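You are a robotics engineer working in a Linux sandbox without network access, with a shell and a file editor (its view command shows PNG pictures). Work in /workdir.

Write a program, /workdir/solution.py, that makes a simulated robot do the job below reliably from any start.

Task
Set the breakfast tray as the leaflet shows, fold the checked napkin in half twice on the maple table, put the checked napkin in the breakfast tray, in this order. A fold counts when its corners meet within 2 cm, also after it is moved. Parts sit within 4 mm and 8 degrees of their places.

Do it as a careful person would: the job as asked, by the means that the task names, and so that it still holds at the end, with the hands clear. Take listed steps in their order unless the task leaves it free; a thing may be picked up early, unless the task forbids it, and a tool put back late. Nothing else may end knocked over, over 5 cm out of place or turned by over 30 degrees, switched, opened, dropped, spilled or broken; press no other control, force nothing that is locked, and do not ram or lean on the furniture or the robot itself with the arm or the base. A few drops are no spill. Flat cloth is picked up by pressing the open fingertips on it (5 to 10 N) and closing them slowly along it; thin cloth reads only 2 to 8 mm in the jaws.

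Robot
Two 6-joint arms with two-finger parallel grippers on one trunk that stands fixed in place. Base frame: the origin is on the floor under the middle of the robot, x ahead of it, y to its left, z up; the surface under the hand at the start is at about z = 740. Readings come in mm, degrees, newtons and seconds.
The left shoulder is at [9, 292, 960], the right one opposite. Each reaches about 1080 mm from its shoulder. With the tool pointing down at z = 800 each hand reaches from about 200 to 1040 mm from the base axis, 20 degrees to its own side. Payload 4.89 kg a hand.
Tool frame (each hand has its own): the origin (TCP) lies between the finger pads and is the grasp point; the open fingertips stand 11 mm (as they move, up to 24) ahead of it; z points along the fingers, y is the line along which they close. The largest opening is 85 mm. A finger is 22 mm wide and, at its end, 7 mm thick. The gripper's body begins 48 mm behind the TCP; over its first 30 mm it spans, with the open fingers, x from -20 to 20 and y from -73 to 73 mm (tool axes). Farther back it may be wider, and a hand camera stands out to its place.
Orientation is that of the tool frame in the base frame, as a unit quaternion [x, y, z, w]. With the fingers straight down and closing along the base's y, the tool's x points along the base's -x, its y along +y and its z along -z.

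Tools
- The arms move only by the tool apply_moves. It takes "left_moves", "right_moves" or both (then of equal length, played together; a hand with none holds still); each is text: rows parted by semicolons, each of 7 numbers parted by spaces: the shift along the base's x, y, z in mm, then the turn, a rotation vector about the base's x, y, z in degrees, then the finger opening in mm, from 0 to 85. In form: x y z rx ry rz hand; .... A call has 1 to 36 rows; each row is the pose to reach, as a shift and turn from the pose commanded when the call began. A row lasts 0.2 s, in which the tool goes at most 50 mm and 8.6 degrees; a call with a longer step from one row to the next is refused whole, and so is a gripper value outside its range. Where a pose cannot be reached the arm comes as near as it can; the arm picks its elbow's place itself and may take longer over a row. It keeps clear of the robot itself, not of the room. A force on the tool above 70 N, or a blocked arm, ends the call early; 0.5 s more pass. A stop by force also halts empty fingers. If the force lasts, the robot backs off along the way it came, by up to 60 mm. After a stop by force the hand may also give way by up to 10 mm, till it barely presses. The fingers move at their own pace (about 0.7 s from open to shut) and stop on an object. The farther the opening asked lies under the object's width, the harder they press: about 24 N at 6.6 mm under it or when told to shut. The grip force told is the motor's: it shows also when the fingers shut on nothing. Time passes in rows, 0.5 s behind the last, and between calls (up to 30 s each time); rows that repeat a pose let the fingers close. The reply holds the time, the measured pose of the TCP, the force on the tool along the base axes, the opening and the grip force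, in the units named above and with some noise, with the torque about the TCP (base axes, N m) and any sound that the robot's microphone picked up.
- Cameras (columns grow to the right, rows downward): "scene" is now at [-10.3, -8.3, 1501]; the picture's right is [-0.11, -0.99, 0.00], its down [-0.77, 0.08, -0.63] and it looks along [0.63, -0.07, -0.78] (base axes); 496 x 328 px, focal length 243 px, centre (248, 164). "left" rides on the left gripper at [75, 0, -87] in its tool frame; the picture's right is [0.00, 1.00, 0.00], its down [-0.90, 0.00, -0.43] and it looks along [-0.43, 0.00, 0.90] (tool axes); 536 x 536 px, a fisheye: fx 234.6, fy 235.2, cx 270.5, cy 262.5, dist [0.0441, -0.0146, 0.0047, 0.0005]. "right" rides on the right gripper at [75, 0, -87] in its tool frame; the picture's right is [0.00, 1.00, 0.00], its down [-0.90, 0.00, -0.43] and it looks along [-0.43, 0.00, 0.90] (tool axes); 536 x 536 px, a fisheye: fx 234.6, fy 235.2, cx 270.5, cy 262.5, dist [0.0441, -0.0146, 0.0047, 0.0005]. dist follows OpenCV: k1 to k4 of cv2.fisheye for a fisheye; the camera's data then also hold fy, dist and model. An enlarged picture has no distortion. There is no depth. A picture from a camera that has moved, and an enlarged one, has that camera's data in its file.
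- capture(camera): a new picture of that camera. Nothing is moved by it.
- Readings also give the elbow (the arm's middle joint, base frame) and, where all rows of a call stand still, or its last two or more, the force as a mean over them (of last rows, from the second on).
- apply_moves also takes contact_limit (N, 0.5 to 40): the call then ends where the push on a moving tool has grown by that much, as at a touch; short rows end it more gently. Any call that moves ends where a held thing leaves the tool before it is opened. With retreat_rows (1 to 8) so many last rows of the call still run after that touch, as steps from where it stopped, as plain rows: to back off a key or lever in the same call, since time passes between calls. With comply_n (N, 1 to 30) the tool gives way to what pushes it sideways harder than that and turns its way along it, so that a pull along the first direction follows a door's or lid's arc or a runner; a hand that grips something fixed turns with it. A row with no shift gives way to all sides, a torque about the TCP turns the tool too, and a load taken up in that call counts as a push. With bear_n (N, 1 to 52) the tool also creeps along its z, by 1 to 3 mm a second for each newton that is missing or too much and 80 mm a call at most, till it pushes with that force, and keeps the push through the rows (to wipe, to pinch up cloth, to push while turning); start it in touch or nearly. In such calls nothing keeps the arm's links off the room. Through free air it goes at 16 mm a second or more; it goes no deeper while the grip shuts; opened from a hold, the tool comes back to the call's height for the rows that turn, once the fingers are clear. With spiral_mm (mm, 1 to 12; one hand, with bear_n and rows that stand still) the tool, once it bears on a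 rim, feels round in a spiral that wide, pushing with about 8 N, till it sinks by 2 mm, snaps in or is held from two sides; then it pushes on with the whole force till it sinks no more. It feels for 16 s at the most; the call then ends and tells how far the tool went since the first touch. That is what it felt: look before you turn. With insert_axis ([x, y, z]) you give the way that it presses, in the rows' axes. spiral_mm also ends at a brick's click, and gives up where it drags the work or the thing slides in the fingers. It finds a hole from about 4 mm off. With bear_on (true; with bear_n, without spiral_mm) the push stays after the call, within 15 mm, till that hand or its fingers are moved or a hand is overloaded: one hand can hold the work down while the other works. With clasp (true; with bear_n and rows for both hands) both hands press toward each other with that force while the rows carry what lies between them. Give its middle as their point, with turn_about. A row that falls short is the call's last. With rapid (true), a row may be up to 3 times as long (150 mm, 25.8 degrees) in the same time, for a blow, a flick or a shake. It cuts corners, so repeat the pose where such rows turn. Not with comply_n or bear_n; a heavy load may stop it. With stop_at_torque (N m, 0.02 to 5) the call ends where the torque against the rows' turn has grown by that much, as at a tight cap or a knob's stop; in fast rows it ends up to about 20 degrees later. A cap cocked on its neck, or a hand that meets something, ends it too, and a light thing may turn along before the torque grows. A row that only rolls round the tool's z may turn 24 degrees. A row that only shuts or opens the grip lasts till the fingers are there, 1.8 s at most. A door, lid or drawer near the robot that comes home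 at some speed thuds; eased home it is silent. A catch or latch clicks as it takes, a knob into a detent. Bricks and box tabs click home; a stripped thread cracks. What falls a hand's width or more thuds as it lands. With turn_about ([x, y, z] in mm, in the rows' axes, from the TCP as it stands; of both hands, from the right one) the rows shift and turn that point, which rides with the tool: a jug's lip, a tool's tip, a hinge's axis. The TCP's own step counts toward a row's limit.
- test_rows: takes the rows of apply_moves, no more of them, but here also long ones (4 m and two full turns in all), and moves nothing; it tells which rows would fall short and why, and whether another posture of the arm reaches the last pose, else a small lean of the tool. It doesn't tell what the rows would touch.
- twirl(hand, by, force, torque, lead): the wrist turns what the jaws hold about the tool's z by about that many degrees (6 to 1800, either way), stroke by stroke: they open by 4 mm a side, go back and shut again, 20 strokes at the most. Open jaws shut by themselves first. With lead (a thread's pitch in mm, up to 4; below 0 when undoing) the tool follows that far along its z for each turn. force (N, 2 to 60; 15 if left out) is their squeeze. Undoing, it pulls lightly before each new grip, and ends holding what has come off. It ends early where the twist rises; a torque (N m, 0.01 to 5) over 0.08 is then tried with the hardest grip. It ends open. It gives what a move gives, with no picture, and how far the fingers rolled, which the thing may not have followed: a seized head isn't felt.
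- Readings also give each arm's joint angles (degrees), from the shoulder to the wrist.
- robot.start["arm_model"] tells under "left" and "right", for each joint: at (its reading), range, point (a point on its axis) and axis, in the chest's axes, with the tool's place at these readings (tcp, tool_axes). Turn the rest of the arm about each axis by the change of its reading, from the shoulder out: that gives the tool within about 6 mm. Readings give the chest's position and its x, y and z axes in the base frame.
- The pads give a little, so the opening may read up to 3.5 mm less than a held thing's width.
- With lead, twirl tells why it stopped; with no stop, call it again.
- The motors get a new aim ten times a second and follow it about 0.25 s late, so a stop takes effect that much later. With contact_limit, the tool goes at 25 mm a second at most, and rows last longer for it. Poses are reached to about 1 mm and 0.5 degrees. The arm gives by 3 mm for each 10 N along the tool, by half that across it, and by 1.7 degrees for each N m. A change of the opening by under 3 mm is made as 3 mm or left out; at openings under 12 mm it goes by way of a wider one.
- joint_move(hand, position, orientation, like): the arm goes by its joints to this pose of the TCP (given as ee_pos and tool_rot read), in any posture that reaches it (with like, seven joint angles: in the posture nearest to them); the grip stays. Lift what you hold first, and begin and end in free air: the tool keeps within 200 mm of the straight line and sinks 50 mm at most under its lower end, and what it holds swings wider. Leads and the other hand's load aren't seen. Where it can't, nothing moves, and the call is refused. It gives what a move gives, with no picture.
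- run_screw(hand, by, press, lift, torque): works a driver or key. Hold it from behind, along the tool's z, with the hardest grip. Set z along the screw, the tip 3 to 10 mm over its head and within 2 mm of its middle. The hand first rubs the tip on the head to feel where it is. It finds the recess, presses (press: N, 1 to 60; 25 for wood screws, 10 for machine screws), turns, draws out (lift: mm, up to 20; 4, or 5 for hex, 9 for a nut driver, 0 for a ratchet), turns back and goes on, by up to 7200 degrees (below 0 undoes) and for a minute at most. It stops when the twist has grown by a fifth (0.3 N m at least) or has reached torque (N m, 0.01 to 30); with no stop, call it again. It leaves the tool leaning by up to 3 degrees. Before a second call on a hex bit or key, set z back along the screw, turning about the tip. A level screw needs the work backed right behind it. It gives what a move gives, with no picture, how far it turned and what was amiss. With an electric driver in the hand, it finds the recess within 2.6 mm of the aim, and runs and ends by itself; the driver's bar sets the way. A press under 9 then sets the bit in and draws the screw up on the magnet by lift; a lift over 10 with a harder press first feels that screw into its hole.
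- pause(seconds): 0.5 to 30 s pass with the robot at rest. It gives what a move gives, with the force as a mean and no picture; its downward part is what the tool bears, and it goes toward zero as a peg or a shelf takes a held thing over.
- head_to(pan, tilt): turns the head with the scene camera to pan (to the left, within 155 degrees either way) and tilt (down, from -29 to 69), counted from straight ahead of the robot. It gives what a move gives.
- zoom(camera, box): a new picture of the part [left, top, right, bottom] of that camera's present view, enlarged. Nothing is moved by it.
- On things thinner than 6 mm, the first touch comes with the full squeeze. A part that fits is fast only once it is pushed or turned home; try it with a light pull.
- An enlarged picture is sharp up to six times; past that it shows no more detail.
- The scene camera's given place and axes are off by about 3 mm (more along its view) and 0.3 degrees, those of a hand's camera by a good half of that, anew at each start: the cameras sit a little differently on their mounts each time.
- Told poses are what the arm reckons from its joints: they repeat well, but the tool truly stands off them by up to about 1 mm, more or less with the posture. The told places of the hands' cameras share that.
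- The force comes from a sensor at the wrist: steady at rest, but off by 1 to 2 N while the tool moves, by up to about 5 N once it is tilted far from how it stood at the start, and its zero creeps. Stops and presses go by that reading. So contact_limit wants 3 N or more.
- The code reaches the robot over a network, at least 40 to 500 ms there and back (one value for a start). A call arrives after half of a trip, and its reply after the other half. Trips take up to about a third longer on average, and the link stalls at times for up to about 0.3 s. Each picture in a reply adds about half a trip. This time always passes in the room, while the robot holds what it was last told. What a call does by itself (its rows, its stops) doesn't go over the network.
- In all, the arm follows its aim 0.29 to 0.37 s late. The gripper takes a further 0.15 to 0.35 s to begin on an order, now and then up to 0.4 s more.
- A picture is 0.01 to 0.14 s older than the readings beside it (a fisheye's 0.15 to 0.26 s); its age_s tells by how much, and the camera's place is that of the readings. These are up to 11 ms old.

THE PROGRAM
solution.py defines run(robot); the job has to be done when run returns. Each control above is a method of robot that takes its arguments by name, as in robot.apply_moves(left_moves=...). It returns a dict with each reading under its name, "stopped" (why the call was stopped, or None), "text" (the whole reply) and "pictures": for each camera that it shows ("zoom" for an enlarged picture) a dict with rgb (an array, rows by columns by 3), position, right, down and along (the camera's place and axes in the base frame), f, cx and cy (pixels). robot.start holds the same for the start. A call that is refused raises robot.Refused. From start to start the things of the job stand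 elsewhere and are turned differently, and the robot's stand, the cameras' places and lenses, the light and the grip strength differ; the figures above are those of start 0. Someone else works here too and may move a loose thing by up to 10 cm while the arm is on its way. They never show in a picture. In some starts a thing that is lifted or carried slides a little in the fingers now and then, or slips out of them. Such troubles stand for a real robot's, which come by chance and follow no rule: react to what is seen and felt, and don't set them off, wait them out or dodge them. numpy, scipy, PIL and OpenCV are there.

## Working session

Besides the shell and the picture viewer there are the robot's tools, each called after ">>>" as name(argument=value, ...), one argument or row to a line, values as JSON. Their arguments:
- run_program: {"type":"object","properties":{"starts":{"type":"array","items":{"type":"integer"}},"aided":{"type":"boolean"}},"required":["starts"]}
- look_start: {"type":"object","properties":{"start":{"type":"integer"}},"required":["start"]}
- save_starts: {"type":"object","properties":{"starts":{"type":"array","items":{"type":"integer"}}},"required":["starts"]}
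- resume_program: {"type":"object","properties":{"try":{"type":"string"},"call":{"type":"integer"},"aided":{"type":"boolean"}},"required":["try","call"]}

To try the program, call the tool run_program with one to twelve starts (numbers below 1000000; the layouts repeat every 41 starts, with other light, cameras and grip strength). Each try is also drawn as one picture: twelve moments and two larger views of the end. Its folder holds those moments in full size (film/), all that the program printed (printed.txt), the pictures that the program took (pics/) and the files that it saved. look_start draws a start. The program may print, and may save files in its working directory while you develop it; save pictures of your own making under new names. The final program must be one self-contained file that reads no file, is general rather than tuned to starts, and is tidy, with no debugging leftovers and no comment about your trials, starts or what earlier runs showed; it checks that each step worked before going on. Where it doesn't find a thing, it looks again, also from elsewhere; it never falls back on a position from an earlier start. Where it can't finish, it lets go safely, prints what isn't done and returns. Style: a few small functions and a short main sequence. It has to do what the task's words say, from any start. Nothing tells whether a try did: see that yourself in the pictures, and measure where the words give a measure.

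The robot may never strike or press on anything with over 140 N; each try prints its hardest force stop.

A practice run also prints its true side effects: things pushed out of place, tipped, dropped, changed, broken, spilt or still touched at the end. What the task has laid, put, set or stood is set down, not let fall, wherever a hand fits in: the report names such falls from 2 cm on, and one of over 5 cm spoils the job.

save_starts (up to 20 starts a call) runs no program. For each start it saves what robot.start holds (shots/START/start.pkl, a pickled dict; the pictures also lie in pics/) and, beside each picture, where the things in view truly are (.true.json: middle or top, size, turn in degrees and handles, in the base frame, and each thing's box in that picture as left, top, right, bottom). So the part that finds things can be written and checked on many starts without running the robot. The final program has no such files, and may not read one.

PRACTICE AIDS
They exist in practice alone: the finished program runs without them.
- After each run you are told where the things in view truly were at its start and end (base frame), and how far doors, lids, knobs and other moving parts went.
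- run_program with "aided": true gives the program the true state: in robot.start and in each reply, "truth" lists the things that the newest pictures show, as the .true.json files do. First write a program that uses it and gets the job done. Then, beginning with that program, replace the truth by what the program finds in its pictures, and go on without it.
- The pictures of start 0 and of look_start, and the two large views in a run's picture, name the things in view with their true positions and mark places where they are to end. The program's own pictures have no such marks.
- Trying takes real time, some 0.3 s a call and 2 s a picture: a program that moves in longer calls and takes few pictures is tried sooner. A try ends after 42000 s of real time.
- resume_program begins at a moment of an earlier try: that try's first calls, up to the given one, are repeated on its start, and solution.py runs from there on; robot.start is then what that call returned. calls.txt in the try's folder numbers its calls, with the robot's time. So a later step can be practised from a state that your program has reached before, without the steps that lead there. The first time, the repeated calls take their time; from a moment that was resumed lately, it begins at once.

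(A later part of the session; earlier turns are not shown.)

```bash
cd /workdir && cat src/d_act.py
```

```text
# ---------------------------------------------------------------- handling the napkin

GAPE = 42.0             # opening at the start of a pinch
REACH = GAPE / 2 + 9    # a pinch is centred this far inside the hem, so both fingertips stand on the cloth
MARGIN = 15.0           # and this far from the corner beside it
SPINE = 8.0             # or this far from a crease, so the fingers take the crease itself
NEAREST = 113.0         # least distance between the two hands
HANG = 300.0            # height from which the napkin hangs free
JUT = 24.0              # how far the folded napkin stands out over the table's edge to be gripped
SCOOP = 50.0            # the fingers come at it there this far turned to their hand's own side
ASKEW = 14.0            # the napkin lies this far turned the other way, so it droops less
ASIDE = 118.0           # and at least this far from the middle, where the arm has room
LEANING = 445.0         # a hand can lean back toward the trunk from this far ahead
THIN = 4.6              # a pinch of few layers reads less than this
STACK = 2.6             # four layers, gripped by their faces, read more than this
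PRESS = 4.0             # force with which fingertips flatten or slide the cloth


@dataclass
class Hold:
    """Two pinches on one border, in the order that has the cloth on the left.

    Each is a place and the border's direction there. `corners` holds, in the same order,
    the napkin's corner at each pinch, or None.
    """
    places: tuple
    directions: tuple
    corners: tuple
    merit: float

    @property
    def span(self):
        return dist(*self.places)

    @property
    def turn(self):
        """Heading from the border into the cloth."""
        return float(wrap(bearing(self.places[0] - self.places[1]) - 90, 360))

    @property
    def straight(self):
        """Whether it is at two well seen corners with a straight side between them."""
        chord = unit(self.places[1] - self.places[0])
        return (all(self.corners) and max(corner.flaw for corner in self.corners) < ROUGH
                and self.span > SIDE - 80 and min(way @ chord for way in self.directions) > 0.92)

    @property
    def promise(self):
        skew = max(abs(wrap(bearing(way) - self.turn - 90, 180)) for way in self.directions)
        flaws = sum(corner.flaw for corner in self.corners if corner)
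        return self.merit + 100 * self.straight - 0.2 * abs(self.turn) - skew - flaws

    def feasible(self, cloth, bench):
        return all(bench.free(place, perp(along)) and cloth.covers(place + np.outer((-10, 20), perp(along))).all()
                   for place, along in zip(self.places, self.directions))


def grip_place(corner, along, inward):
    """Where a corner is pinched, by its side `along`."""
    return corner.tip + (MARGIN + corner.lack) * along + (REACH + min(corner.lack, 4)) * inward


def side_hold(a, b, merit):
    """The hold at two corners, each by that of its sides which leads toward the other."""
    sides = [max(((c.first, c.second), (c.second, c.first)), key=lambda side: side[0] @ (other.tip - c.tip))
             for c, other in ((a, b), (b, a))]
    return Hold((grip_place(a, *sides[0]), grip_place(b, *sides[1])), (sides[0][0], -sides[1][0]), (a, b), merit)


def side_holds(cloth):
    """Holds at two neighbouring corners, or, on a napkin that lies well open, at both ends of a long hem."""
    found = [side_hold(a, b, 300) for a, b in permutations(cloth.corners, 2)
             if (cloth.yellow_hems(a) - cloth.yellow_hems(b)) % 2 and 160 < dist(a.tip, b.tip) < SIDE + 12
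             and perp(b.tip - a.tip) @ (cloth.centre - a.tip) > 0]
    for hem in cloth.hems if cloth.openness > 0.53 else ():
        a, b = cloth.rough_corner(hem, 1), cloth.rough_corner(hem, -1)
        if hem.length > 80 and SIDE - 75 < dist(a.tip, b.tip) < SIDE + 12:
            found.append(side_hold(a, b, 225 + hem.length / 4))
    return found


def corner_holds(cloth):
    """Holds at a corner, or else at the end of a hem, and at a place of the outline half a side away."""
    ends = [(corner, way, 200 if corner.flaw < WHOLE else 170) for corner in cloth.corners for way in (1, -1)]
    for hem in cloth.hems if cloth.openness > 0.48 else ():
        ends += [(Corner(tip, first, ROUGH), way, dist(tip, cloth.centre) - 100)
                 for tip, first, way in ((hem.start, hem.along, 1), (hem.end, perp(hem.along), -1)) if hem.length > 135]
    ring, found = cloth.outline, []
    tangents = np.roll(ring, -6, 0) - np.roll(ring, 6, 0)
    for corner, way, merit in ends:
        along, inward = (corner.first, corner.second)[::way]
        offsets = (ring - corner.tip) @ (along + 1j * inward)
        angles, place = np.angle(offsets, deg=True), grip_place(corner, along, inward)
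        for k in np.flatnonzero((-10 < angles) & (angles < 30) & (np.abs(np.abs(offsets) - 145) < 25))[::3]:
            border = unit(tangents[k])
            other = ring[k] + REACH * perp(border)
            if way * border @ along > 0.8 and 108 < dist(place, other) < 150:
                found.append(Hold((place, other)[::way], (way * along, border)[::way], (corner, None)[::way],
                                  merit - 2 * abs(angles[k]) - abs(dist(place, other) - 138) / 2))
    return found


def tips(cloth, bench):
    """Places to lift the napkin by with one hand: how promising each is, and the way into the cloth from it."""
    options = [(dist(c.tip, cloth.centre) + 110 - 4 * c.flaw, c.tip + 45 * c.inward, c.inward) for c in cloth.corners]
    ring = cloth.outline
    for tip, before, after in zip(ring[::3], np.roll(ring, 12, 0)[::3], np.roll(ring, -12, 0)[::3]):
        inward = perp(unit(after - before))
        if cloth.covers(tip + 45 * inward):
            options.append((dist(tip, cloth.centre) + ((before + after) - 2 * tip) @ inward - 50, tip + 30 * inward, inward))
    return [(promise, spot, inward) for promise, spot, inward in options
            if bench.free(spot, inward) and dist(spot, ARM_BASE['right']) < 890]


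def look_down(rig, xy, half=230):
    """Look at a square of the table with the right hand's camera."""
    rig.travel(left=pose(PARK['left'], HIGH, 0, 0, 0, 85), right=pose(xy + (50, 0), TABLE + 1.9 * half, 0, 0, 0, 85))
    return see_cloth(rig.tiles('right', xy, half), xy, half)


def fingers_at(xy, height, yaw, tilt=0.0, lean=0.0):
    """The way point that has the tips of nearly shut fingers at a height above the table."""
    return aim(np.array([*xy, TABLE + height]), TOUCH - TABLE, yaw, tilt, lean=lean)


def abreast(middle, span, height, turn=0.0):
    """Way points for two hands that hold a border, cameras outward. They lean apart where the wrists would meet."""
    tilt = max(0.0, NEAREST + 120 * np.sin(np.radians(turn)) ** 2 - span) / 9
    side = heading(turn + 90) * span / 2
    return {'left': fingers_at(middle + side, height, turn - 90, tilt),
            'right': fingers_at(middle - side, height, turn + 90, tilt)}


def together(steps):
    return {hand: [step[hand] for step in steps] for hand in steps[0]}


def raised(ways, height, grip=KEEP):
    return {hand: np.r_[way[:2], way[2] + height, way[3:6], grip] for hand, way in ways.items()}


def stroke(rig, hands, start, end, force):
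    """Let a push on the table build up, then move the fingers at an even pace.

    The slight rocking keeps the rows at their normal length.
    """
    def row(hand, opening, rock):
        way = rig.pose(hand)
        return pose(z=way[2] + finger_length(opening) - finger_length(start), yaw=way[3] + 0.6 * rock, grip=opening)

    openings = [start, start, *np.linspace(start, end, int(abs(end - start) / 5) + 1)]
    rig.move(bear_n=force, **{hand: [row(hand, gap, k % 2 == 0) for k, gap in enumerate(openings)] for hand in hands})


def pinch(rig, ways, clearance, force):
    """Press open fingertips on the cloth and close them."""
    rig.move(**together([raised(ways, 45, GAPE), raised(ways, clearance)]))
    rig.move(contact_limit=4, **raised(ways, -13))
    stroke(rig, ways, GAPE, 0, force)


def unpinch(rig, hands):
    """Undo a pinch: the fingertips press lightly and draw the ridge flat as they open."""
    rig.move(contact_limit=3, **{hand: pose(z=TOUCH - 8) for hand in hands})
    stroke(rig, hands, 0, GAPE, PRESS)
    rig.move(step=30, **{hand: pose(z=TOUCH + 70) for hand in hands})


def let_go(rig, hands):
    rig.move(**{hand: pose(grip=GAPE) for hand in hands})
    rig.move(step=30, **{hand: pose(z=TOUCH + 110) for hand in hands})


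def holding(rig):
    return [hand for hand in HANDS if rig.grip[hand] < 1 and rig.width(hand) > 0.8]


def grasp(rig, ways, forces=(7, 10)):
    """Pinch, and again more firmly, till every hand feels cloth."""
    missed = ways
    for force in forces:
        pinch(rig, missed, 9, force)
        missed = {hand: way for hand, way in missed.items() if hand not in holding(rig)}
        if not missed:
            return True
        unpinch(rig, missed)
    return False


def trail_out(rig, lane, hand, side):
    """Trail the napkin along the table from the place that one hand holds; it starts on the given side."""
    other = HANDS[hand == 'left']
    start, end = (lane + (130, y * side) for y in (210, -210))
    rig.insist(**{hand: pose(z=TOUCH + 300), other: [pose(z=HIGH, grip=85), pose(PARK[other], HIGH, 0, 0, 0)]})
    rig.insist(**{hand: [fingers_at(start, 350, 0), pose(), fingers_at(end, 10, 0)]})
    unpinch(rig, [hand])


def lift_by_tip(rig, lane, options):
    """Trail the napkin out with the right hand, by the best of some places where the fingers get few layers."""
    if not options:
        raise Trouble('the napkin lies where the fingers cannot get at it')
    for spare in (1, 0):
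        _, spot, inward = max(options, key=lambda option: option[0])
        options = [option for option in options if dist(option[1], spot) > 70]
        yaw = easy_yaw('right', spot, bearing(inward) - 90)
        ways = {'right': fingers_at(spot, 0, yaw)}
        rig.travel(**raised(ways, 150, GAPE))
        pinch(rig, ways, 24, 7)
        if holding(rig) and (rig.width('right') < THIN or not spare or not options):
            return trail_out(rig, lane, 'right', np.sign(inward @ heading(yaw + 90)))
        let_go(rig, ['right'])
        if not options:
            break


def approach(rig, hold):
    """How both hands can stand over a hold, turned its way or the opposite way, and the way points to it."""
    middle = np.mean(hold.places, 0)
    for turn, order in ((hold.turn, (0, 1)), (wrap(hold.turn + 180, 360), (1, 0))):
        ways = abreast(middle, hold.span, 0, turn)
        for hand, k in zip(HANDS, order):
            ways[hand][3] += wrap(bearing(hold.directions[k]) - ways[hand][3], 180)
        steps = [abreast(middle, 340, 220), abreast(middle, 290, 190, turn), raised(ways, 110, GAPE), ways]
        if abs(turn) < 105 and rig.reaches(**together(steps)):
            return turn, steps
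    return None


def lay_sideways(rig, lane, hold, turn):
    """Trail the napkin along the front edge with the held corner in front, so that a whole side comes to lie there.

    Tells where the napkin should be now.
    """
    side = 1 if hold.corners[0] else -1
    final = 85 * side * (1 if turn == hold.turn else -1)
    middle, depth = np.mean(hold.places, 0), lane[0] + 60 + hold.span / 2
    start, end = (np.array([depth, side * y - 40 * np.sign(final)]) for y in (190, -190))
    rig.insist(**together([abreast(middle, hold.span, 250, turn)]
                          + [abreast(middle + k * (start - middle), hold.span, 335, turn + k * (0.8 * final - turn))
                             for k in (0, 0.2, 0.4, 0.6, 0.8, 1, 1, 1)]))
    rig.insist(step=30, **abreast(end, hold.span, 10, final))
    unpinch(rig, holding(rig))
    return end + (55, side * 125)


def hoist(rig, lane, hold, turn):
    """Lift the napkin by a side till it hangs and draw the hands apart till the side is taut; tells their distance."""
    start, end = np.mean(hold.places, 0), lane + (80, 0)
    taut = SIDE - sum(abs((place - corner.tip) @ way) for place, way, corner in zip(hold.places, hold.directions, hold.corners))
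    span = taut if taut < hold.span + 10 else hold.span
    rig.insist(**together([abreast(start + k * (end - start), hold.span + k * (span - hold.span),
                                   130 + k * (HANG - 130), turn * (1 - k)) for k in np.linspace(0, 1, 5)]))
    if span < taut and len(holding(rig)) == 2:
        if rig.move(step=2.5, contact_limit=4, **abreast(end, taut, HANG)):
            return dist(rig.position('left'), rig.position('right')) - 6
    return taut


def draw_on(rig, lane, stance, depth):
    """Draw the lower half of the hanging napkin onto the table over the front edge, which smooths it."""
    rig.insist(**together([stance(lane + (-10, 0), HANG), stance(lane + (-10, 0), 185)]))
    rig.insist(step=28, **together([stance(lane + (x, 0), z) for x, z in ((140, 185), (210, 105), (depth, 105))]))


def lay_down(rig, lane, stance):
    """Leave the held border on the napkin, well behind the one that lies in front."""
    rig.insist(step=30, **together([stance(lane + (x, 0), z) for x, z in ((230, 100), (205, 50), (168, 14))]))
    unpinch(rig, HANDS)


def trailing_corners(rig, middle, length, flaw):
    """The two corners that lie on the table near a place while the opposite border is held; the left one first."""
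    tips = []
    for hand, first_side in (('left', heading(-90)), ('right', heading(0))):
        guess = middle + (0, SIGN[hand] * length / 2)
        cloth = see_cloth([rig.zoom(hand, guess, 90)], guess, 90)
        corner = cloth and cloth.outer_corner(guess, first_side)
        if not corner or corner.flaw > flaw:
            return None
        tips.append(np.array([cloth.vertex(corner)[0], corner.tip[1]]))
    return tips if abs(dist(*tips) - length) < flaw + 2 else None


def lay_out(rig, lane, stance, length, depth, flaws):
    """Draw the hanging napkin onto the table, and anew while its lower corners do not lie true; tells where they lie."""
    for attempt, flaw in enumerate(flaws):
        if attempt:
            rig.insist(**together([stance(lane + (x, 0), HANG) for x in (depth - 90, 40)]))
        draw_on(rig, lane, stance, depth)
        if len(holding(rig)) < 2:
            break
        if tips := trailing_corners(rig, lane + (depth - 170, 0), length, flaw):
            return tips
    return None


def fold_over(rig, stance, tips):
    """Bring the held corners down on two lying ones."""
    middle, turn = np.mean(tips, 0), bearing(tips[0] - tips[1]) - 90
    rig.insist(step=20, **together([stance(middle + x * heading(turn), z, turn)
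                                    for x, z in ((120, 95), (60, 55), (REACH - 2, 25), (REACH - 2, 10))]))


def slip_out(rig, hand, outward):
    """Let go of a corner that is held by its faces: the finger on top opens, the other is drawn out from under it."""
    way = rig.pose(hand)
    across = attitude(way).apply([0, 1, 0])
    opened = way[:3] - 7 * across * np.sign(across[:2] @ outward)
    rig.move(**{hand: pose(opened[:2], opened[2], grip=14)})
    rig.move(step=10, **{hand: [pose(opened[:2] + d * outward, opened[2] + z) for d, z in ((0, 0), (18, 3), (30, 22))]})
    rig.move(**{hand: pose(z=way[2] + 100, lean=0)})


def neat(cloth, length, width, slack):
    """The corners of the napkin if it lies as a rectangle of that size."""
    if cloth is None:
        return None
    corners, stray = cloth.box()
    sides = sorted(dist(corners[k].tip, corners[k + 1].tip) for k in range(2))
    return corners if max(abs(sides[1] - length), abs(sides[0] - width), stray) < slack else None


def slide(rig, spot, yaw, goal, turned):
    """Press two fingertips on the folded napkin and slide it, to the front first, where nothing is in the way."""
    ways = {'right': fingers_at(spot, 0, yaw)}
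    rig.travel(**raised(ways, 90, 80))
    rig.move(**raised(ways, 4))
    rig.move(contact_limit=3, **raised(ways, -20))
    bend = (min(spot[0], goal[0] + 40), spot[1])
    rig.move(step=12, bear_n=PRESS, right=[pose(spot), pose(bend), pose(goal, yaw=turned)])
    rig.move(step=30, right=pose(z=TOUCH + 60))


def push_to_edge(rig, hand, edge, corners, jut):
    """Slide the folded napkin till the near corner that a hand is to take juts out.

    Tells where that corner and the one behind it are, and where along x the edge runs.
    """
    side, skew, width, measured = SIGN[hand], -ASKEW * SIGN[hand], None, False
    for _ in range(5):
        inward = max((corner.first for corner in corners), key=lambda way: way[0])
        tips = np.array([corner.tip for corner in corners])
        far, width = tips[np.argmax(tips @ (inward - side * perp(inward)))], width or np.ptp(tips @ inward)
        tip = far - width * inward
        if measured and abs(edge - tip[0] - jut) < 4 and side * tip[1] > ASIDE - 10:
            return tip, far, edge
        goal, ahead = np.array([edge - jut, side * ASIDE]), heading(skew)
        slide(rig, tip + 75 * inward + side * 70 * perp(inward), bearing(inward),
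              goal + 75 * ahead + side * 70 * perp(ahead), skew)
        length = np.ptp(tips @ perp(inward))
        cloth = look_down(rig, goal + 70 * ahead + side * length / 2 * perp(ahead), 60 + length / 2)
        corners = neat(cloth, length, width - 3, 14)
        if not corners:
            break
        edge, measured = see_edge(cloth, edge), True
    return None


def under(hand, xy, height, lean, opening):
    """The way point of a leaning hand that has its lower fingertip at a place."""
    side = SIGN[hand]
    way = pose(xy, TABLE + height, side * (SCOOP - 90), 0, side * lean, opening)
    way[:3] -= attitude(way).apply([0, -side * opening / 2, finger_length(opening)])
    return way


def take_corner(rig, hand, tip, edge, least):
    """Grip a jutting corner by its faces; tells where the fingertips are, if what they hold is thick enough."""
    ahead, spot = heading(SIGN[hand] * SCOOP), np.array([edge - 11.5, tip[1] + SIGN[hand] * 19])
    for lean in (55, 50, 45, 40):
        steps = [under(hand, spot, 110, 0, 75)] + [under(hand, spot - back * ahead, z, lean, 75)
                                                   for back, z in ((20, 50), (42, 10), (42, -30), (14, -34))]
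        if rig.reaches(**{hand: steps}):
            break
    rig.travel(**{hand: steps[:2]})
    rig.move(step=25, **{hand: steps[2:]})
    for _ in range(3):
        rise = [under(hand, spot - (out, 0), z, lean, opening)
                for out, z, opening in [(0, -30, 72), *np.linspace((0, -18, 56), (3, 2, 33), 4)]]
        if not rig.move(contact_limit=4, **{hand: rise}):
            break
        spot = spot - (4, 0)
    spot = spot - (3, 0)
    rig.move(**{hand: [under(hand, spot, 2, lean, opening) for opening in (22, 11, 0)]})
    if rig.width(hand) > least:
        return spot
    rig.move(**{hand: under(hand, spot, 0, lean, 30)})
    rig.move(step=25, **{hand: [under(hand, spot - 45 * ahead, 0, lean, 30), under(hand, spot, 110, 0, 30)]})
    return None


def lay_in_tray(rig, tray):
    """Trail the hanging napkin across the tray's floor, away from the block and the same face up as it lay.

    The hand leans back at the end as far as the arm allows, so the corner is not bent.
    """
    length, floor = SIDE / 2 ** 0.5 - 24, FLOOR - TABLE
    ahead = outward(tray.middle)
    turns = [wrap(tray.yaw + a - ahead + 120, 360) - 120 for a in (45, 135)]
    for lean, turn in product((40, 25, 0), sorted(turns, key=abs)):
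        back, yaw = heading(ahead + turn), ahead + turn + 90 - ASKEW
        ways = [fingers_at(tray.middle + (share * length - 72) * back, floor + height, yaw, lean=-lean * slant)
                for share, height, slant in ((1.1, HANG, 0), (1.1, length + 15, 0), (0.3, 0.25 * length, 0.8), (0, 9, 1))]
        if rig.reaches(right=ways):
            break
    rig.insist(step=30, right=[*ways[:2], pose(), pose()])
    rig.insist(step=20, right=ways[2:])
    slip_out(rig, 'right', heading(yaw + 90))
```

```bash
cd /workdir && cat dev/clothlog.py dev/traylog.py dev/hooks.py dev/dbg.py dev/e22.py dev/mk.sh; cat dev/brief.py dev/util.py
```

```text
def rel(origin): return str((np.array(TRUTH['checked napkin']['own_corners']) - [*origin, 740]).round().astype(int).tolist()).replace(' ', '')
def widths(rig): return [rig.width(h) for h in HANDS]
def truth(rig, tag, xy, z=760, camera='scene'):
    rig.zoom(camera, xy, 120 if camera == 'scene' else 70, z); N = note(rig, tag); C = np.array(N['own_corners'])
    print(f'\n {tag} t {rig.reply["time_s"]:.0f} w', widths(rig), gaps(N), rel(C.mean(0)[:2]), 'at', C.mean(0)[:2].round(), end='')
def _look(r, rig, xy, half=230):
    stage(rig, 'look' if half > 220 else 'check')
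    if r: 
        C, stray = r.box(); print(f' a {r.openness:.2f} box', [round(dist(C[k].tip, C[k - 1].tip)) for k in range(2)], f'stray {stray:.0f}', end='')
        if stray < 20: print('', rel(np.mean(TRUTH['checked napkin']['own_corners'], 0)[:2]), end='')
    if rig.reply['time_s'] > LIMIT[0]: raise Enough
LIMIT = [1e9]
spy('look_down', _look)
spy('pinch', lambda r, rig, ways, *a: print(' pinch', [rig.width(h) for h in ways], end=''))
def _hold(hold, turn): return f' hold {hold.span:.0f} p{hold.promise:.0f} flaws {[c and round(c.flaw) for c in hold.corners]} turn {hold.turn:.0f}/{turn:.0f}'
spy('hoist', lambda r, rig, lane, hold, turn: print(_hold(hold, turn), f'>{r:.0f} w', widths(rig), end=''))
spy('lay_sideways', lambda r, rig, lane, hold, turn: print(_hold(hold, turn), 'LAY', end=''))
spy('trail_out', lambda r, rig, lane, hand, side: print(' trail', hand, end=''))
spy('unpinch', lambda *a: None, lambda rig, hands: print(' un', [rig.width(h) for h in hands], end=''))
spy('trailing_corners', lambda r, rig, middle, span, flaw: (stage(rig, 'half'), print(' w', widths(rig), 'seen', r and [(c - middle).round().tolist() for c in r], 'true', rel(middle), end='')))
def tip_of(rig, hand): return rig.position(hand) + rig.rotation(hand).apply([0, 0, 24.5])
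def at_tips(rig, hand, tag):
    t = tip_of(rig, hand); rig.zoom(hand, t[:2], 60, t[2]); N = note(rig, tag, hand=hand); print(f'\n {tag} t {rig.reply["time_s"]:.0f} w', widths(rig), gaps(N), rel(t[:2]), f'tip z {t[2] - 740:.0f} lean {rig.pose(hand)[4:6].round()}', end='')
spy('fold_over', lambda r, rig, *a: at_tips(rig, 'left', 'held'))
def after_slip(r, rig, hand, outward): rig.zoom(hand, SLIP[0][:2], 60, 750); N = note(rig, 'slipped', hand=hand); print('\n slipped', gaps(N), rel(SLIP.pop()[:2]), 'out', outward.round(2), end='')
SLIP = []
spy('slip_out', after_slip, lambda rig, hand, outward: (SLIP.append(tip_of(rig, hand)), at_tips(rig, hand, 'slip')))
spy('push_to_edge', lambda r, *a: r and print(' tip', r[0].round(), f'edge {r[2] - TRUTH["maple table_top"]["top"][0] + 400:.0f}', rel(r[0]), end=''))
spy('take_corner', lambda r, rig, hand, tip, edge, least: at_tips(rig, hand, 'scooped' if r is not None else 'NOT scooped'))
spy('fold_and_stow', lambda r, rig, bench, *a, **k: print(' STOWED off', ((np.array(TRUTH['checked napkin']['centre'][:2]) - bench.tray.middle) @ np.array([heading(bench.tray.yaw), heading(bench.tray.yaw + 90)]).T).round(), end=''))
class Enough(Exception): pass
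NAME = {'egg cup': 'egg cup', 'egg': 'boiled egg', 'salt shaker': 'small salt shaker', 'pepper shaker': 'small pepper shaker'}; RIG = []
def fmt(v, d=1): return str(np.round(np.asarray(v, float), d).tolist()).replace(' ', '').replace('.0,', ',').replace('.0]', ']')
def true_part(kind, xy):
    c = [t for t in RIG[0].robot.latest if t['name'] == NAME[kind.name] and 'centre' in t and dist(t['centre'][:2], xy[:2]) < 60]
    return min(c, key=lambda t: dist(t['centre'][:2], xy[:2])) if c else None
def _off(kind, xy):
    t = true_part(kind, xy); return fmt(xy[:2] - np.array(t['centre'][:2])) if t else '?'
spy('glance', lambda r, rig, point, half=70: note(rig, 'glance' if half == 70 else 'egg', truth=rig.robot.latest, point=np.array(point), offset=rig.offset['right'].copy()))
spy('calibrate', lambda r, rig, bench: print('\ncalib', fmt(rig.offset['right'][:2]), fmt(rig.offset['scene'][:2]), 'breakfast tray' in TRUTH and fmt(bench.tray.centre - TRUTH['breakfast tray']['centre'][:2]), end=''))
spy('find_part', lambda r, rig, bench, kind, *a: print(f'\n{kind.name[:6]:6} t{rig.reply["time_s"]:.0f} c{rig.robot.calls} found', _off(kind, r), end=''))
spy('pick_up', lambda r, rig, kind, foot, yaw, tilt: print(f' tilt {tilt:.0f} see', _off(kind, foot), f'w {rig.width("right")}', '' if r else 'MISS', end=''))
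spy('see_seat', lambda r, rig, bench, kind, k, *a: print(f' w {rig.width("right")} seat', r is not None and fmt(r[:2] - bench.tray.hole(k)), r is not None and kind is EGG and _off(CUP, r), end=''))
spy('lower', lambda r, rig, kind, foot, yaw, tilt: print(' high', fmt(rig.position('right') - aim(foot + (0, 0, kind.waist), kind.ahead, yaw, tilt)[:3]), '' if r is not None else 'NOT IN', end=''))
spy('sits', lambda r, rig, kind, foot: print(f' sits {_off(kind, r)}' if r is not None else ' NOT SEEN', end=''))
spy('find_tray_again', lambda r, *a: print(' TRAY AGAIN', end=''))
def _egg(r, rig, centre, turns):
    t = true_part(EGG, centre); print('\n    egg', r and (fmt(r[0] - centre) + ' ' + fmt(r[1]) + f' {np.hypot(*r[1]):.1f}'), 'true', t and t['tilt'], end='')
spy('look_at_egg', _egg)
def _withdraw(rig, kind):
    if rig.robot.start.get('truth') and kind is EGG and rig.position('right')[2] > 800:
        rig.zoom('right', rig.position('right')[:2], 50, 795); t = true_part(EGG, rig.position('right'))
        print(' rel', t and true_part(CUP, rig.position('right')) and fmt(np.array(t['centre']) - [*true_part(CUP, rig.position('right'))['centre'][:2], 797]), end='')
spy('withdraw', lambda *a: None, _withdraw)
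_grips = grips
def grips(rig, kind):
    if kind is EGG and rig.position('right')[2] > 805 and rig.position('right')[2] < 825: print(f' turn w {rig.width("right")}', end='')
    return _grips(rig, kind)


import pickle, time, builtins
LOG = []; T0 = time.time(); TRUTH = {}
def print(*a, **k):
    with open('log.txt', 'a') as f: builtins.print(*a, **k, file=f)
class Spy:
    def __init__(s, robot): s._r = robot; s.start = robot.start; s.Refused = robot.Refused; s.calls = 0; s.latest = []; s.keep(robot.start); s.npics = 0
    def resumed(s):
        s.start = dict(s._r.start); s.start['pictures'] = {c: s.capture(camera=c)['pictures'][c] for c in ('left', 'right', 'scene')}; return s
    def keep(s, r):
        if r.get('pictures') and r.get('truth') is not None: s.latest = r['truth']
        for t in r.get('truth') or []: TRUTH[t['name'] + ('_top' if 'top' in t else '')] = t
    def __getattr__(s, name):
        def call(**kw):
            r = getattr(s._r, name)(**kw); s.calls += 1; s.keep(r); s.npics += name in ('zoom', 'capture')
            if name == 'apply_moves' and r['stopped'] and 'contact_limit' not in kw: print(f' [STOP call {s.calls}: {str(r["stopped"])[:70]}]', end='')
            if name == 'test_rows' and 'fall short' in r['text']: print(' [short:', r['text'][:110].replace('hand would fall short', '').replace('\n', ' '), ']', end='')
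            return r
        return call
def note(rig, tag, **kw):
    N = TRUTH.get('checked napkin')
    LOG.append(dict(tag=tag, call=rig.robot.calls, npics=rig.robot.npics, t=rig.reply['time_s'], N=N, pose={h: rig.pose(h) for h in HANDS}, w={h: rig.width(h) for h in HANDS}, **kw))
    pickle.dump(LOG, open('log.pkl', 'wb')); return N
def snap_tips(rig, hand, tag):
    rig.zoom(hand, rig.position(hand)[:2], 60, rig.position(hand)[2] - 20); note(rig, tag, hand=hand)
_see = see_cloth; VIEWS = []
def see_cloth(pictures, centre, half, **kw):
    c = _see(pictures, centre, half, **kw)
    name = f'v{len(VIEWS):02d}.png'; VIEWS.append(name)
    cv2.imwrite(name, draw(c, TRUTH.get('checked napkin'), name=name[:3], top=c.top if c else Top(pictures, centre, half, **kw))[:, :, ::-1])
    return c
def gaps(N):
    C = np.array(N['own_corners']); return [round(dist(C[i], C[j])) for i, j in ((0, 1), (1, 2), (2, 3), (3, 0), (0, 2), (1, 3))]
def true_bench():
    tb, b = TRUTH['maple table_top']['top'], TRUTH['breakfast tray']; g = TRUTH.get('grey side tray', dict(centre=[tb[0] + 15, tb[1] + 228], yaw=-90))
    return Bench(np.array([tb[0] - 400, tb[1]]), Tray(np.array(b['centre'][:2]), b['yaw']), Tray(np.array(g['centre'][:2]), g['yaw'], (280, 330)))
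def stage(rig, tag, **kw):
    N = note(rig, tag, view=len(VIEWS) - 1, **kw); print(f'\n{tag} v{len(VIEWS) - 1} call {rig.robot.calls} t {rig.reply["time_s"]:.0f} real {time.time() - T0:.0f} open {N["lies_open"]} top {N["top_z"] - 740:.0f}', gaps(N), end=''); return N

def report(rig, tag, xy, half):
    cloth = look_down(rig, xy, half); N = stage(rig, tag)
    if cloth: C, stray = cloth.box(); print(' box', [round(dist(C[k].tip, C[k - 1].tip)) for k in range(2)], f'stray {stray:.0f} z', (np.array(N['own_corners'])[:, 2] - 740).round().astype(int).tolist(), end='')
    return cloth
def spy(name, after, before=None):
    f = globals()[name]
    def g(*a, **k):
        if before: before(*a, **k)
        r = f(*a, **k); after(r, *a, **k); return r
    globals()[name] = g


def draw(c, N=None, pts=(), name='', top=None):
    top = top or c.top
    im = top.rgb.astype(np.uint8).copy()
    px = lambda q: tuple(int(round(v)) for v in ((np.asarray(q[:2]) - top.origin) / top.scale)[::-1])
    if c is not None:
        cv2.drawContours(im, cv2.findContours(c.mask.astype(np.uint8), 0, 1)[0], -1, (0, 0, 255), 1)
        for h in c.hems:
            cv2.line(im, px(h.start), px(h.end), (0, 200, 0), 2)
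        for q in c.corners: cv2.circle(im, px(q.tip), 7, (255, 0, 255) if q.flaw < WHOLE else (0, 255, 255), 2)
    for q in (N['own_corners'] if N else []): cv2.circle(im, px(q), 3, (255, 0, 0), -1)
    for q in pts: cv2.drawMarker(im, px(q), (0, 0, 0), 0, 14, 2)
    im = im[::-1, ::-1].copy(); cv2.putText(im, name, (3, 18), 0, 0.6, (0, 0, 255), 2); return im
class Enough(Exception): pass
def topple(r, rig, bench):
    D = np.random.default_rng(int(abs(rig.robot.start['right_ee_pos'][0] * 10))); kind = (CUP, SALT, PEPPER, CUP, SALT)[D.integers(5)]
    guess = find_part(rig, bench, kind, 2 if kind is CUP else 1, []); tilt = float(np.clip((stretch(guess) - 875) / 4.6, 0, 33)); yaw = outward(guess)
    rig.travel(right=aim(guess + kind.waist * UP, LOOK, yaw, tilt, kind.width + 24))
    feet = see_parts(glance(rig, guess + kind.waist * UP), kind, guess, 32)
    if feet and pick_up(rig, kind, feet[0], yaw, tilt):
        for _ in range(9):
            spot = np.r_[bench.front + (D.uniform(330, 450), D.uniform(-50, 0)), TABLE]; a = outward(spot) + D.uniform(-130, 130)
            ways = [pose(z=900), aim(spot + 150 * UP, 0, outward(spot), 0), aim(spot + 130 * UP, 0, a, tilt + 58 - min(tilt, 5) if tilt < 10 else 64), None]
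            ways[3] = ways[2] - [0, 0, 70, 0, 0, 0, 0]
            if rig.reaches(right=ways[1:]): break
        rig.insist(right=ways); rig.move(contact_limit=3, right=pose(z=TABLE + 25)); print(f' TOPPLE yaw {a:.0f}', end='')
    withdraw(rig, kind); park(rig)
spy('calibrate', topple)
def _fallen(r, picture, kind, ground):
    t = true_part(kind, ground); print(' fallen', r and (fmt(r[0][:2] - t['centre'][:2]) if t else '?'), r and fmt(r[1], 2), t and (t.get('tilt'), t.get('yaw')), end='')
spy('see_fallen', _fallen)
spy('stand_up', lambda r, rig, *a: print(' moved', r, f't {rig.reply["time_s"]:.0f}', end=''))
def run(robot):
    import traceback
    rig, progress = Rig(Spy(robot)), Progress(); RIG.append(rig)
    def failed(e): print('\nEND', traceback.format_exc()[-900:] if not isinstance(e, (Trouble, Enough)) else repr(e)); let_go_safely(rig)
    try:
        bench, pictures = find_bench(rig); spreader = Spreader(rig, bench)
        clear_heap(rig, bench, spreader, pictures)
        try: set_tray(rig, bench)
        except Exception as e: failed(e)
        print('\nTRAY t', rig.reply['time_s'], 'real', round(time.time() - T0), end=''); LIMIT[0] = rig.reply['time_s'] + 560
        fold_and_stow(rig, bench, spreader, progress); park(rig); print('\nDONE', end='')
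    except Exception as e: failed(e)
    print(' t', rig.reply['time_s'], 'real', round(time.time() - T0))
#!/bin/sh
# usage: mk.sh extra files...   (development build with logging hooks)
cd /workdir; cat src/a_base.py src/b_tray.py src/b2_set.py src/c_see.py src/d_act.py src/e_napkin.py src/f_main.py dev/dbg.py dev/hooks.py "$@" > solution.py; python -m py_compile solution.py
import sys,re; sys.path.insert(0,'dev'); from util import *
# usage: brief.py RUN [starts] : the logs, shortened
for d in runs(sys.argv[1]):
    s=d.split('start')[1]
    if sys.argv[2:] and s not in sys.argv[2:]: continue
    t=open(d+'/log.txt').read(); t=re.sub(r' call \d+| real \d+| open [\d.]+ top \d+| box \[.*?\] stray \d+| at \[.*?\]| from \[.*?\]','',t); t=t.replace(', ',',').replace('None','-').replace('.0,',',').replace('.0]',']')
    t=re.sub(r'(look v\d+ t \d+) \[[\d,]+\]( a [\d.]+ (pinch|\[short))',r'\1\2',t); t=re.sub(r' \[short:.*?\]',' SHORT',t)
    print('=====',s,t)
import json,glob,cv2,numpy as np,pickle,re,sys,os
sys.path.insert(0,os.path.dirname(__file__))
from mont import mont
def load(f):
    p={k:(np.array(v) if isinstance(v,list) else v) for k,v in json.load(open(f[:-4]+'.json')).items()}
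    p['rgb']=cv2.imread(f)[:,:,::-1].copy(); return p
def runs(no): return sorted(glob.glob(f'runs/{no}_*'),key=lambda d:int(re.findall(r'\d+',d)[-1]))
def pics(d): return [f for f in sorted(glob.glob(d+'/pics/*.png')) if '/000_' not in f]
def label(im,t): cv2.putText(im,str(t),(3,14),0,0.5,(255,255,0),1); return im
def save(ims,cols,name='a'): cv2.imwrite(f'view/{name}.png',mont(ims,cols)[:,:,::-1])
def logged(d):
    """log entries of a run with the picture that was taken last before each"""
    LL=pickle.load(open(d+'/log.pkl','rb')); P=pics(d); shift=len(P)-max(x['npics'] for x in LL) if int(d.split('/')[-1][:3])<22 else 0
    for l in LL: l['file']=P[l['npics']+shift-1] if l['npics'] else None; l['start']=int(d.split('start')[1])
    return LL
def calibrated(l):
    from scipy.spatial.transform import Rotation
    p=load(l['file'])
    if p['position'][2]<1400 and 'offset' in l:
        q=l['pose']['right']; p['position']=p['position']+Rotation.from_euler('ZXY',[q[3],q[5],180-q[4]],degrees=True).apply(l['offset'])
    return p
```

```bash
cd /workdir && python dev/brief.py 028 2 8 15 | awk '/=====/{print $1,$2; p=0} /^TRAY/{p=1} p'
```

```text
===== 2
TRAY t 810.1
look v3 t 812 a 0.36 pinch [2,6.8] un [2,3.2] hold 136 p137 flaws [2,-] turn -21/-21 LAY
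look v4 t 845 a 0.31 pinch [2.4] un [2.4] trail right
look v5 t 872 a 0.33 pinch [6.8] pinch [8.8] un [8.4] trail right
look v6 t 912 a 0.47 pinch [2,6] un [2,2] hold 113 p122 flaws [-,8] turn -112/68 LAY
look v7 t 944 a 0.71 pinch [0.8,2] un [0.8] pinch [2] hold 169 p228 flaws [20,20] turn -5/-5 >175 w [2,2] un [2,2]
look v8 t 988 [73,288,113,220,286,249] a 0.59 [[34,120,16],[-36,134,1],[-48,-154,2],[50,-99,12]] pinch [2,2] hold 259 p391 flaws [2,1] turn -2/-2 >263 w [2,2]
half v10 t 1008 [184,296,187,288,349,342] w [2,2] seen [[-9,138],[9,-146]] true [[-4,140,10],[162,147,92],[170,-149,99],[12,-147,1]]
 held t 1012 w [2,2] [16,297,27,289,295,291] [[-27,12,7],[-13,15,1],[18,-280,5],[-9,-276,2]] tip z 10 lean [-0. -0.] un [2,2]
check v11 t 1020 [4,290,6,292,292,289] a 0.46 [[-16,146,2],[-18,143,3],[20,-144,1],[14,-144,1]]
check v12 t 1035 [5,285,5,294,289,290] a 0.47 [[3,147,2],[1,143,3],[-2,-142,2],[-3,-147,1]]
check v13 t 1046 [5,280,9,293,285,288] a 0.46 [[36,141,2],[33,137,3],[-35,-135,-5],[-35,-143,-2]] tip [300. 116.] edge -1 [[72,288,2],[69,284,3],[1,12,-5],[1,4,-2]] SHORT
 scooped t 1059 w [2,85.2] [6,279,12,290,285,285] [[65,268,2],[62,263,3],[-13,-6,12],[-4,-14,12]] tip z 2 lean [-0. 50.] pinch [2.4]
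half v15 t 1079 [9,241,12,247,243,245] w [2,2.4] seen [[-18,72],[-38,-57]] true [[-21,65,1],[-18,73,1],[179,77,139],[179,67,146]]
 held t 1084 w [2,2.4] [9,25,11,27,30,25] [[-24,-3,1],[-20,5,1],[-7,12,21],[-12,3,25]] tip z 12 lean [25. 45.] un [2.4]
 slip t 1090 w [2,42] [9,24,11,26,29,25] [[-25,1,1],[-20,8,1],[-7,12,21],[-12,3,24]] tip z 12 lean [25. 45.]
 slipped [9,19,23,7,27,8] [[-25,1,1],[-20,8,1],[-8,20,10],[-24,4,7]] out [-0.99  0.15]
check v16 t 1099 [9,19,23,7,27,8] a 0.26 [[-6,-7,1],[-1,0,1],[11,12,10],[-5,-4,7]] TRAY AGAIN
check v17 t 1118 [10,23,26,7,32,9] a 0.27 [[0,-10,-11],[2,0,-10],[1,16,7],[-3,-6,-6]] tip [ 296. -116.] edge -0 [[2,-21,-11],[4,-11,-10],[3,5,7],[-1,-17,-6]] SHORT
 scooped t 1128 w [85.2,2.8] [9,24,26,6,32,5] [[-14,-2,8],[-8,5,10],[-5,26,21],[-12,3,11]] tip z 3 lean [ -0. -50.] SHORT SHORT SHORT SHORT
 slip t 1143 w [85.2,2.8] [11,23,27,6,33,6] [[-4,13,23],[0,3,26],[5,-12,43],[-3,8,27]] tip z 16 lean [ 0. -0.]
 slipped [9,24,30,6,31,6] [[20,22,6],[21,13,6],[41,0,10],[17,17,7]] out [0.95 0.33]
check v18 t 1150 [9,24,30,6,31,6] a 0.26 [[-5,9,6],[-4,0,6],[16,-13,10],[-8,4,7]] TRAY AGAIN STOWED off [  5. -10.]
DONE t 1159.7

===== 8
TRAY t 396.2
look v3 t 398 [227,216,154,149,136,345] a 0.42 [[72,12,3],[-32,-189,14],[-63,24,1],[22,152,1]] pinch [1.6,2] un [1.6,2] hold 140 p180 flaws [-,6] turn -2/-2 LAY
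look v4 t 432 a 0.33 pinch [2.8,0] un [0] pinch [5.2] un [2.8,2.4] hold 135 p168 flaws [-,2] turn 31/31 LAY
look v5 t 478 a 0.45 pinch [1.6] un [2] trail right
look v6 t 508 a 0.48 pinch [6.4,2] un [2.8,2] hold 112 p168 flaws [-,4] turn 3/3 LAY
look v7 t 543 [150,145,227,92,230,205] a 0.38 [[-22,-90,4],[-82,47,3],[35,133,6],[70,-91,1]] pinch [2.4] un [2.4] trail right
look v8 t 573 [254,40,203,43,229,224] a 0.43 [[-73,106,6],[72,-103,3],[32,-98,1],[-32,95,1]] pinch [2,6] un [2,2] hold 140 p167 flaws [2,-] turn 24/24 LAY
look v9 t 606 a 0.40 pinch [5.2,2.8] un [2.4,2.8] hold 115 p111 flaws [8,-] turn -48/-48 LAY
look v10 t 641 a 0.45 pinch [2,6.8] un [2,2] hold 131 p152 flaws [3,-] turn -28/-28 LAY
look v11 t 675 [163,210,272,150,312,239] a 0.62 [[78,102,1],[90,-62,1],[-98,-156,9],[-71,116,8]] pinch [2,2] hold 248 p385 flaws [6,5] turn -5/-5 >262 w [2,2]
half v13 t 699 [281,187,284,179,350,322] w [2,2] seen - true [[12,157,2],[-6,-123,12],[160,-146,96],[164,138,93]]
half v15 t 708 [284,186,284,180,350,325] w [2,2] seen [[9,153],[-8,-129]] true [[10,156,2],[-4,-128,10],[160,-146,96],[164,138,93]]
 held t 712 w [2,2] [287,12,284,21,291,281] [[-30,16,4],[-40,-271,9],[-29,-275,6],[-11,8,2]] tip z 9 lean [-0. -0.] un [2,2]
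check v16 t 721 [290,10,281,6,287,284] a 0.47 [[-2,146,2],[6,-144,9],[-3,-141,7],[0,140,3]]
check v17 t 738 [293,13,280,7,286,287] a 0.49 [[-3,146,2],[6,-147,10],[-4,-140,6],[0,140,3]]
check v18 t 752 [293,13,279,6,285,287] a 0.49 [[31,142,2],[-28,-144,8],[-36,-134,5],[32,136,3]] tip [301. 117.] edge 1 [[67,287,2],[8,0,8],[0,10,5],[68,281,3]] SHORT
 scooped t 767 w [1.6,84.8] [292,16,276,7,283,285] [[64,266,2],[6,-20,11],[-5,-8,9],[65,259,3]] tip z 2 lean [-0. 50.] pinch [2]
half v20 t 789 [233,16,237,11,228,242] w [1.6,2] seen [[-19,66],[-19,-69]] true [[-10,72,11],[177,61,150],[178,74,140],[-14,72,1]]
 held t 794 w [1.6,2] [26,15,21,5,17,28] [[-13,4,4],[-15,-11,25],[-9,2,20],[-17,3,1]] tip z 11 lean [25. 45.] un [2]
 slip t 800 w [1.6,42.4] [27,16,21,6,16,29] [[-11,4,4],[-14,-11,26],[-8,2,20],[-16,4,1]] tip z 11 lean [25. 45.]
 slipped [22,24,16,7,10,22] [[-11,5,6],[-23,-12,14],[-8,7,15],[-16,4,1]] out [-1.    0.01]
check v21 t 810 [22,24,16,7,10,22] a 0.26 [[4,4,6],[-8,-13,14],[6,6,15],[-2,3,1]] TRAY AGAIN
check v22 t 831 [23,25,18,8,10,24] a 0.26 [[2,4,1],[-4,-15,12],[4,9,10],[-3,2,-5]] tip [ 299. -118.] edge 1 [[8,-4,1],[2,-23,12],[10,1,10],[3,-6,-5]] SHORT
 scooped t 843 w [85.2,2.8] [21,28,19,10,11,11] [[3,17,13],[-8,0,9],[0,24,21],[-2,9,10]] tip z 5 lean [  0. -51.]
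 slip t 858 w [85.2,2] [21,26,15,10,11,12] [[14,-10,25],[2,7,20],[19,-6,34],[9,-2,23]] tip z 15 lean [  0. -40.]
 slipped [23,28,15,9,9,15] [[22,-4,6],[7,13,12],[29,-5,11],[18,4,6]] out [0.92 0.39]
check v23 t 866 [23,28,15,9,9,15] a 0.28 [[3,-6,6],[-12,11,12],[10,-7,11],[-1,2,6]] TRAY AGAIN STOWED off [-20.  -6.]
DONE t 877.4

===== 15
TRAY t 378.0
look v4 t 381 [205,158,99,261,358,75] a 0.40
look v5 t 384 a 0.39 pinch [3.5,2.3] un [3.2,2.3] hold 127 p145 flaws [4,-] turn -10/-10 LAY
look v6 t 416 [203,254,235,186,352,258] a 0.66 [[-88,-134,1],[-120,66,14],[118,151,1],[90,-82,1]] pinch [2,2] un [2,2] hold 140 p156 flaws [8,-] turn 13/13 LAY
look v7 t 446 [171,243,255,215,316,302] a 0.74 [[91,-106,1],[-80,-118,1],[-132,118,1],[121,106,26]] pinch [2,3.5] hold 218 p386 flaws [2,4] turn 7/7 >236 w [2,2] un [2,2]
look v8 t 480 [91,249,102,291,325,238] a 0.60 [[-12,-170,1],[43,-97,1],[32,152,1],[-63,116,1]] pinch [2,7.2] hold 250 p261 flaws [4,20] turn 10/10 >252 w [2,2.3] un [2,2.3]
look v9 t 510 [54,277,97,281,282,294] a 0.63 [[28,-136,5],[-26,-142,8],[-50,134,1],[47,144,3]] pinch [2,7.5] hold 257 p383 flaws [4,9] turn 4/4 >260 w [2,2.3]
half v11 t 531 [172,278,192,285,352,317] w [2,2.3] seen [[-5,120],[16,-164]] true [[20,-164,7],[158,-132,105],[162,146,94],[-5,120,2]]
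 held t 534 w [2,2.3] [23,278,6,290,289,279] [[-15,-274,3],[3,-262,11],[-12,15,2],[-18,16,1]] tip z 10 lean [-0.  0.] un [2,2.3]
check v12 t 542 [16,274,10,288,285,276] a 0.47 [[-2,-146,3],[6,-134,11],[-8,139,1],[2,142,1]]
check v13 t 559 [17,273,11,289,285,276] a 0.48 [[0,-147,3],[7,-134,11],[-8,138,1],[2,142,1]]
check v14 t 571 [18,272,13,290,285,277] a 0.48 [[-34,-143,-5],[-28,-131,7],[24,136,1],[38,138,1]] tip [350. 117.] edge 1 [[-1,7,-5],[6,19,7],[58,286,1],[71,288,1]]
 scooped t 584 w [2,84.1] [17,270,13,287,282,275] [[-6,-11,11],[4,-1,2],[53,265,1],[66,267,1]] tip z 2 lean [-0. 55.] pinch [1.7]
half v16 t 605 [19,231,8,243,239,235] w [2,1.7] seen [[-31,61],[-22,-80]] true [[177,72,142],[178,62,126],[-19,64,5],[-24,58,6]]
 held t 610 w [2,1.7] [18,18,8,21,20,20] [[-11,4,21],[1,-5,11],[-9,6,1],[-15,1,1]] tip z 11 lean [25. 45.] un [1.7]
 slip t 616 w [2,41.5] [18,18,8,21,20,20] [[-11,4,21],[1,-5,11],[-9,6,1],[-15,0,1]] tip z 11 lean [25. 45.]
 slipped [23,16,8,9,9,19] [[-18,9,1],[0,2,13],[-10,6,1],[-15,0,1]] out [-1.   -0.06]
check v17 t 624 [23,16,8,9,9,19] a 0.26 [[-7,5,1],[11,-2,13],[1,2,1],[-4,-4,1]] TRAY AGAIN
check v18 t 642 [26,18,8,10,9,21] a 0.26 [[-8,2,-4],[11,2,13],[1,2,-2],[-3,-6,-1]] tip [ 348. -116.] edge 0 [[0,-3,-4],[19,-4,13],[9,-4,-2],[5,-11,-1]]
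 scooped t 652 w [85.3,3.5] [22,9,8,12,13,16] [[-10,18,18],[10,16,10],[1,15,11],[-5,10,10]] tip z 4 lean [ -0. -56.]
 slip t 666 w [85.3,2.9] [21,10,8,12,12,17] [[-16,4,34],[-4,18,23],[-9,10,26],[-9,2,25]] tip z 16 lean [ -0. -41.]
 slipped [24,17,6,10,9,20] [[-27,7,6],[-10,18,18],[-19,10,6],[-17,4,6]] out [-1.    0.04]
check v19 t 674 [24,17,6,10,9,20] a 0.27 [[-9,-3,6],[8,8,18],[-1,0,6],[1,-6,6]] TRAY AGAIN STOWED off [-6. 12.]
DONE t 682.7
```

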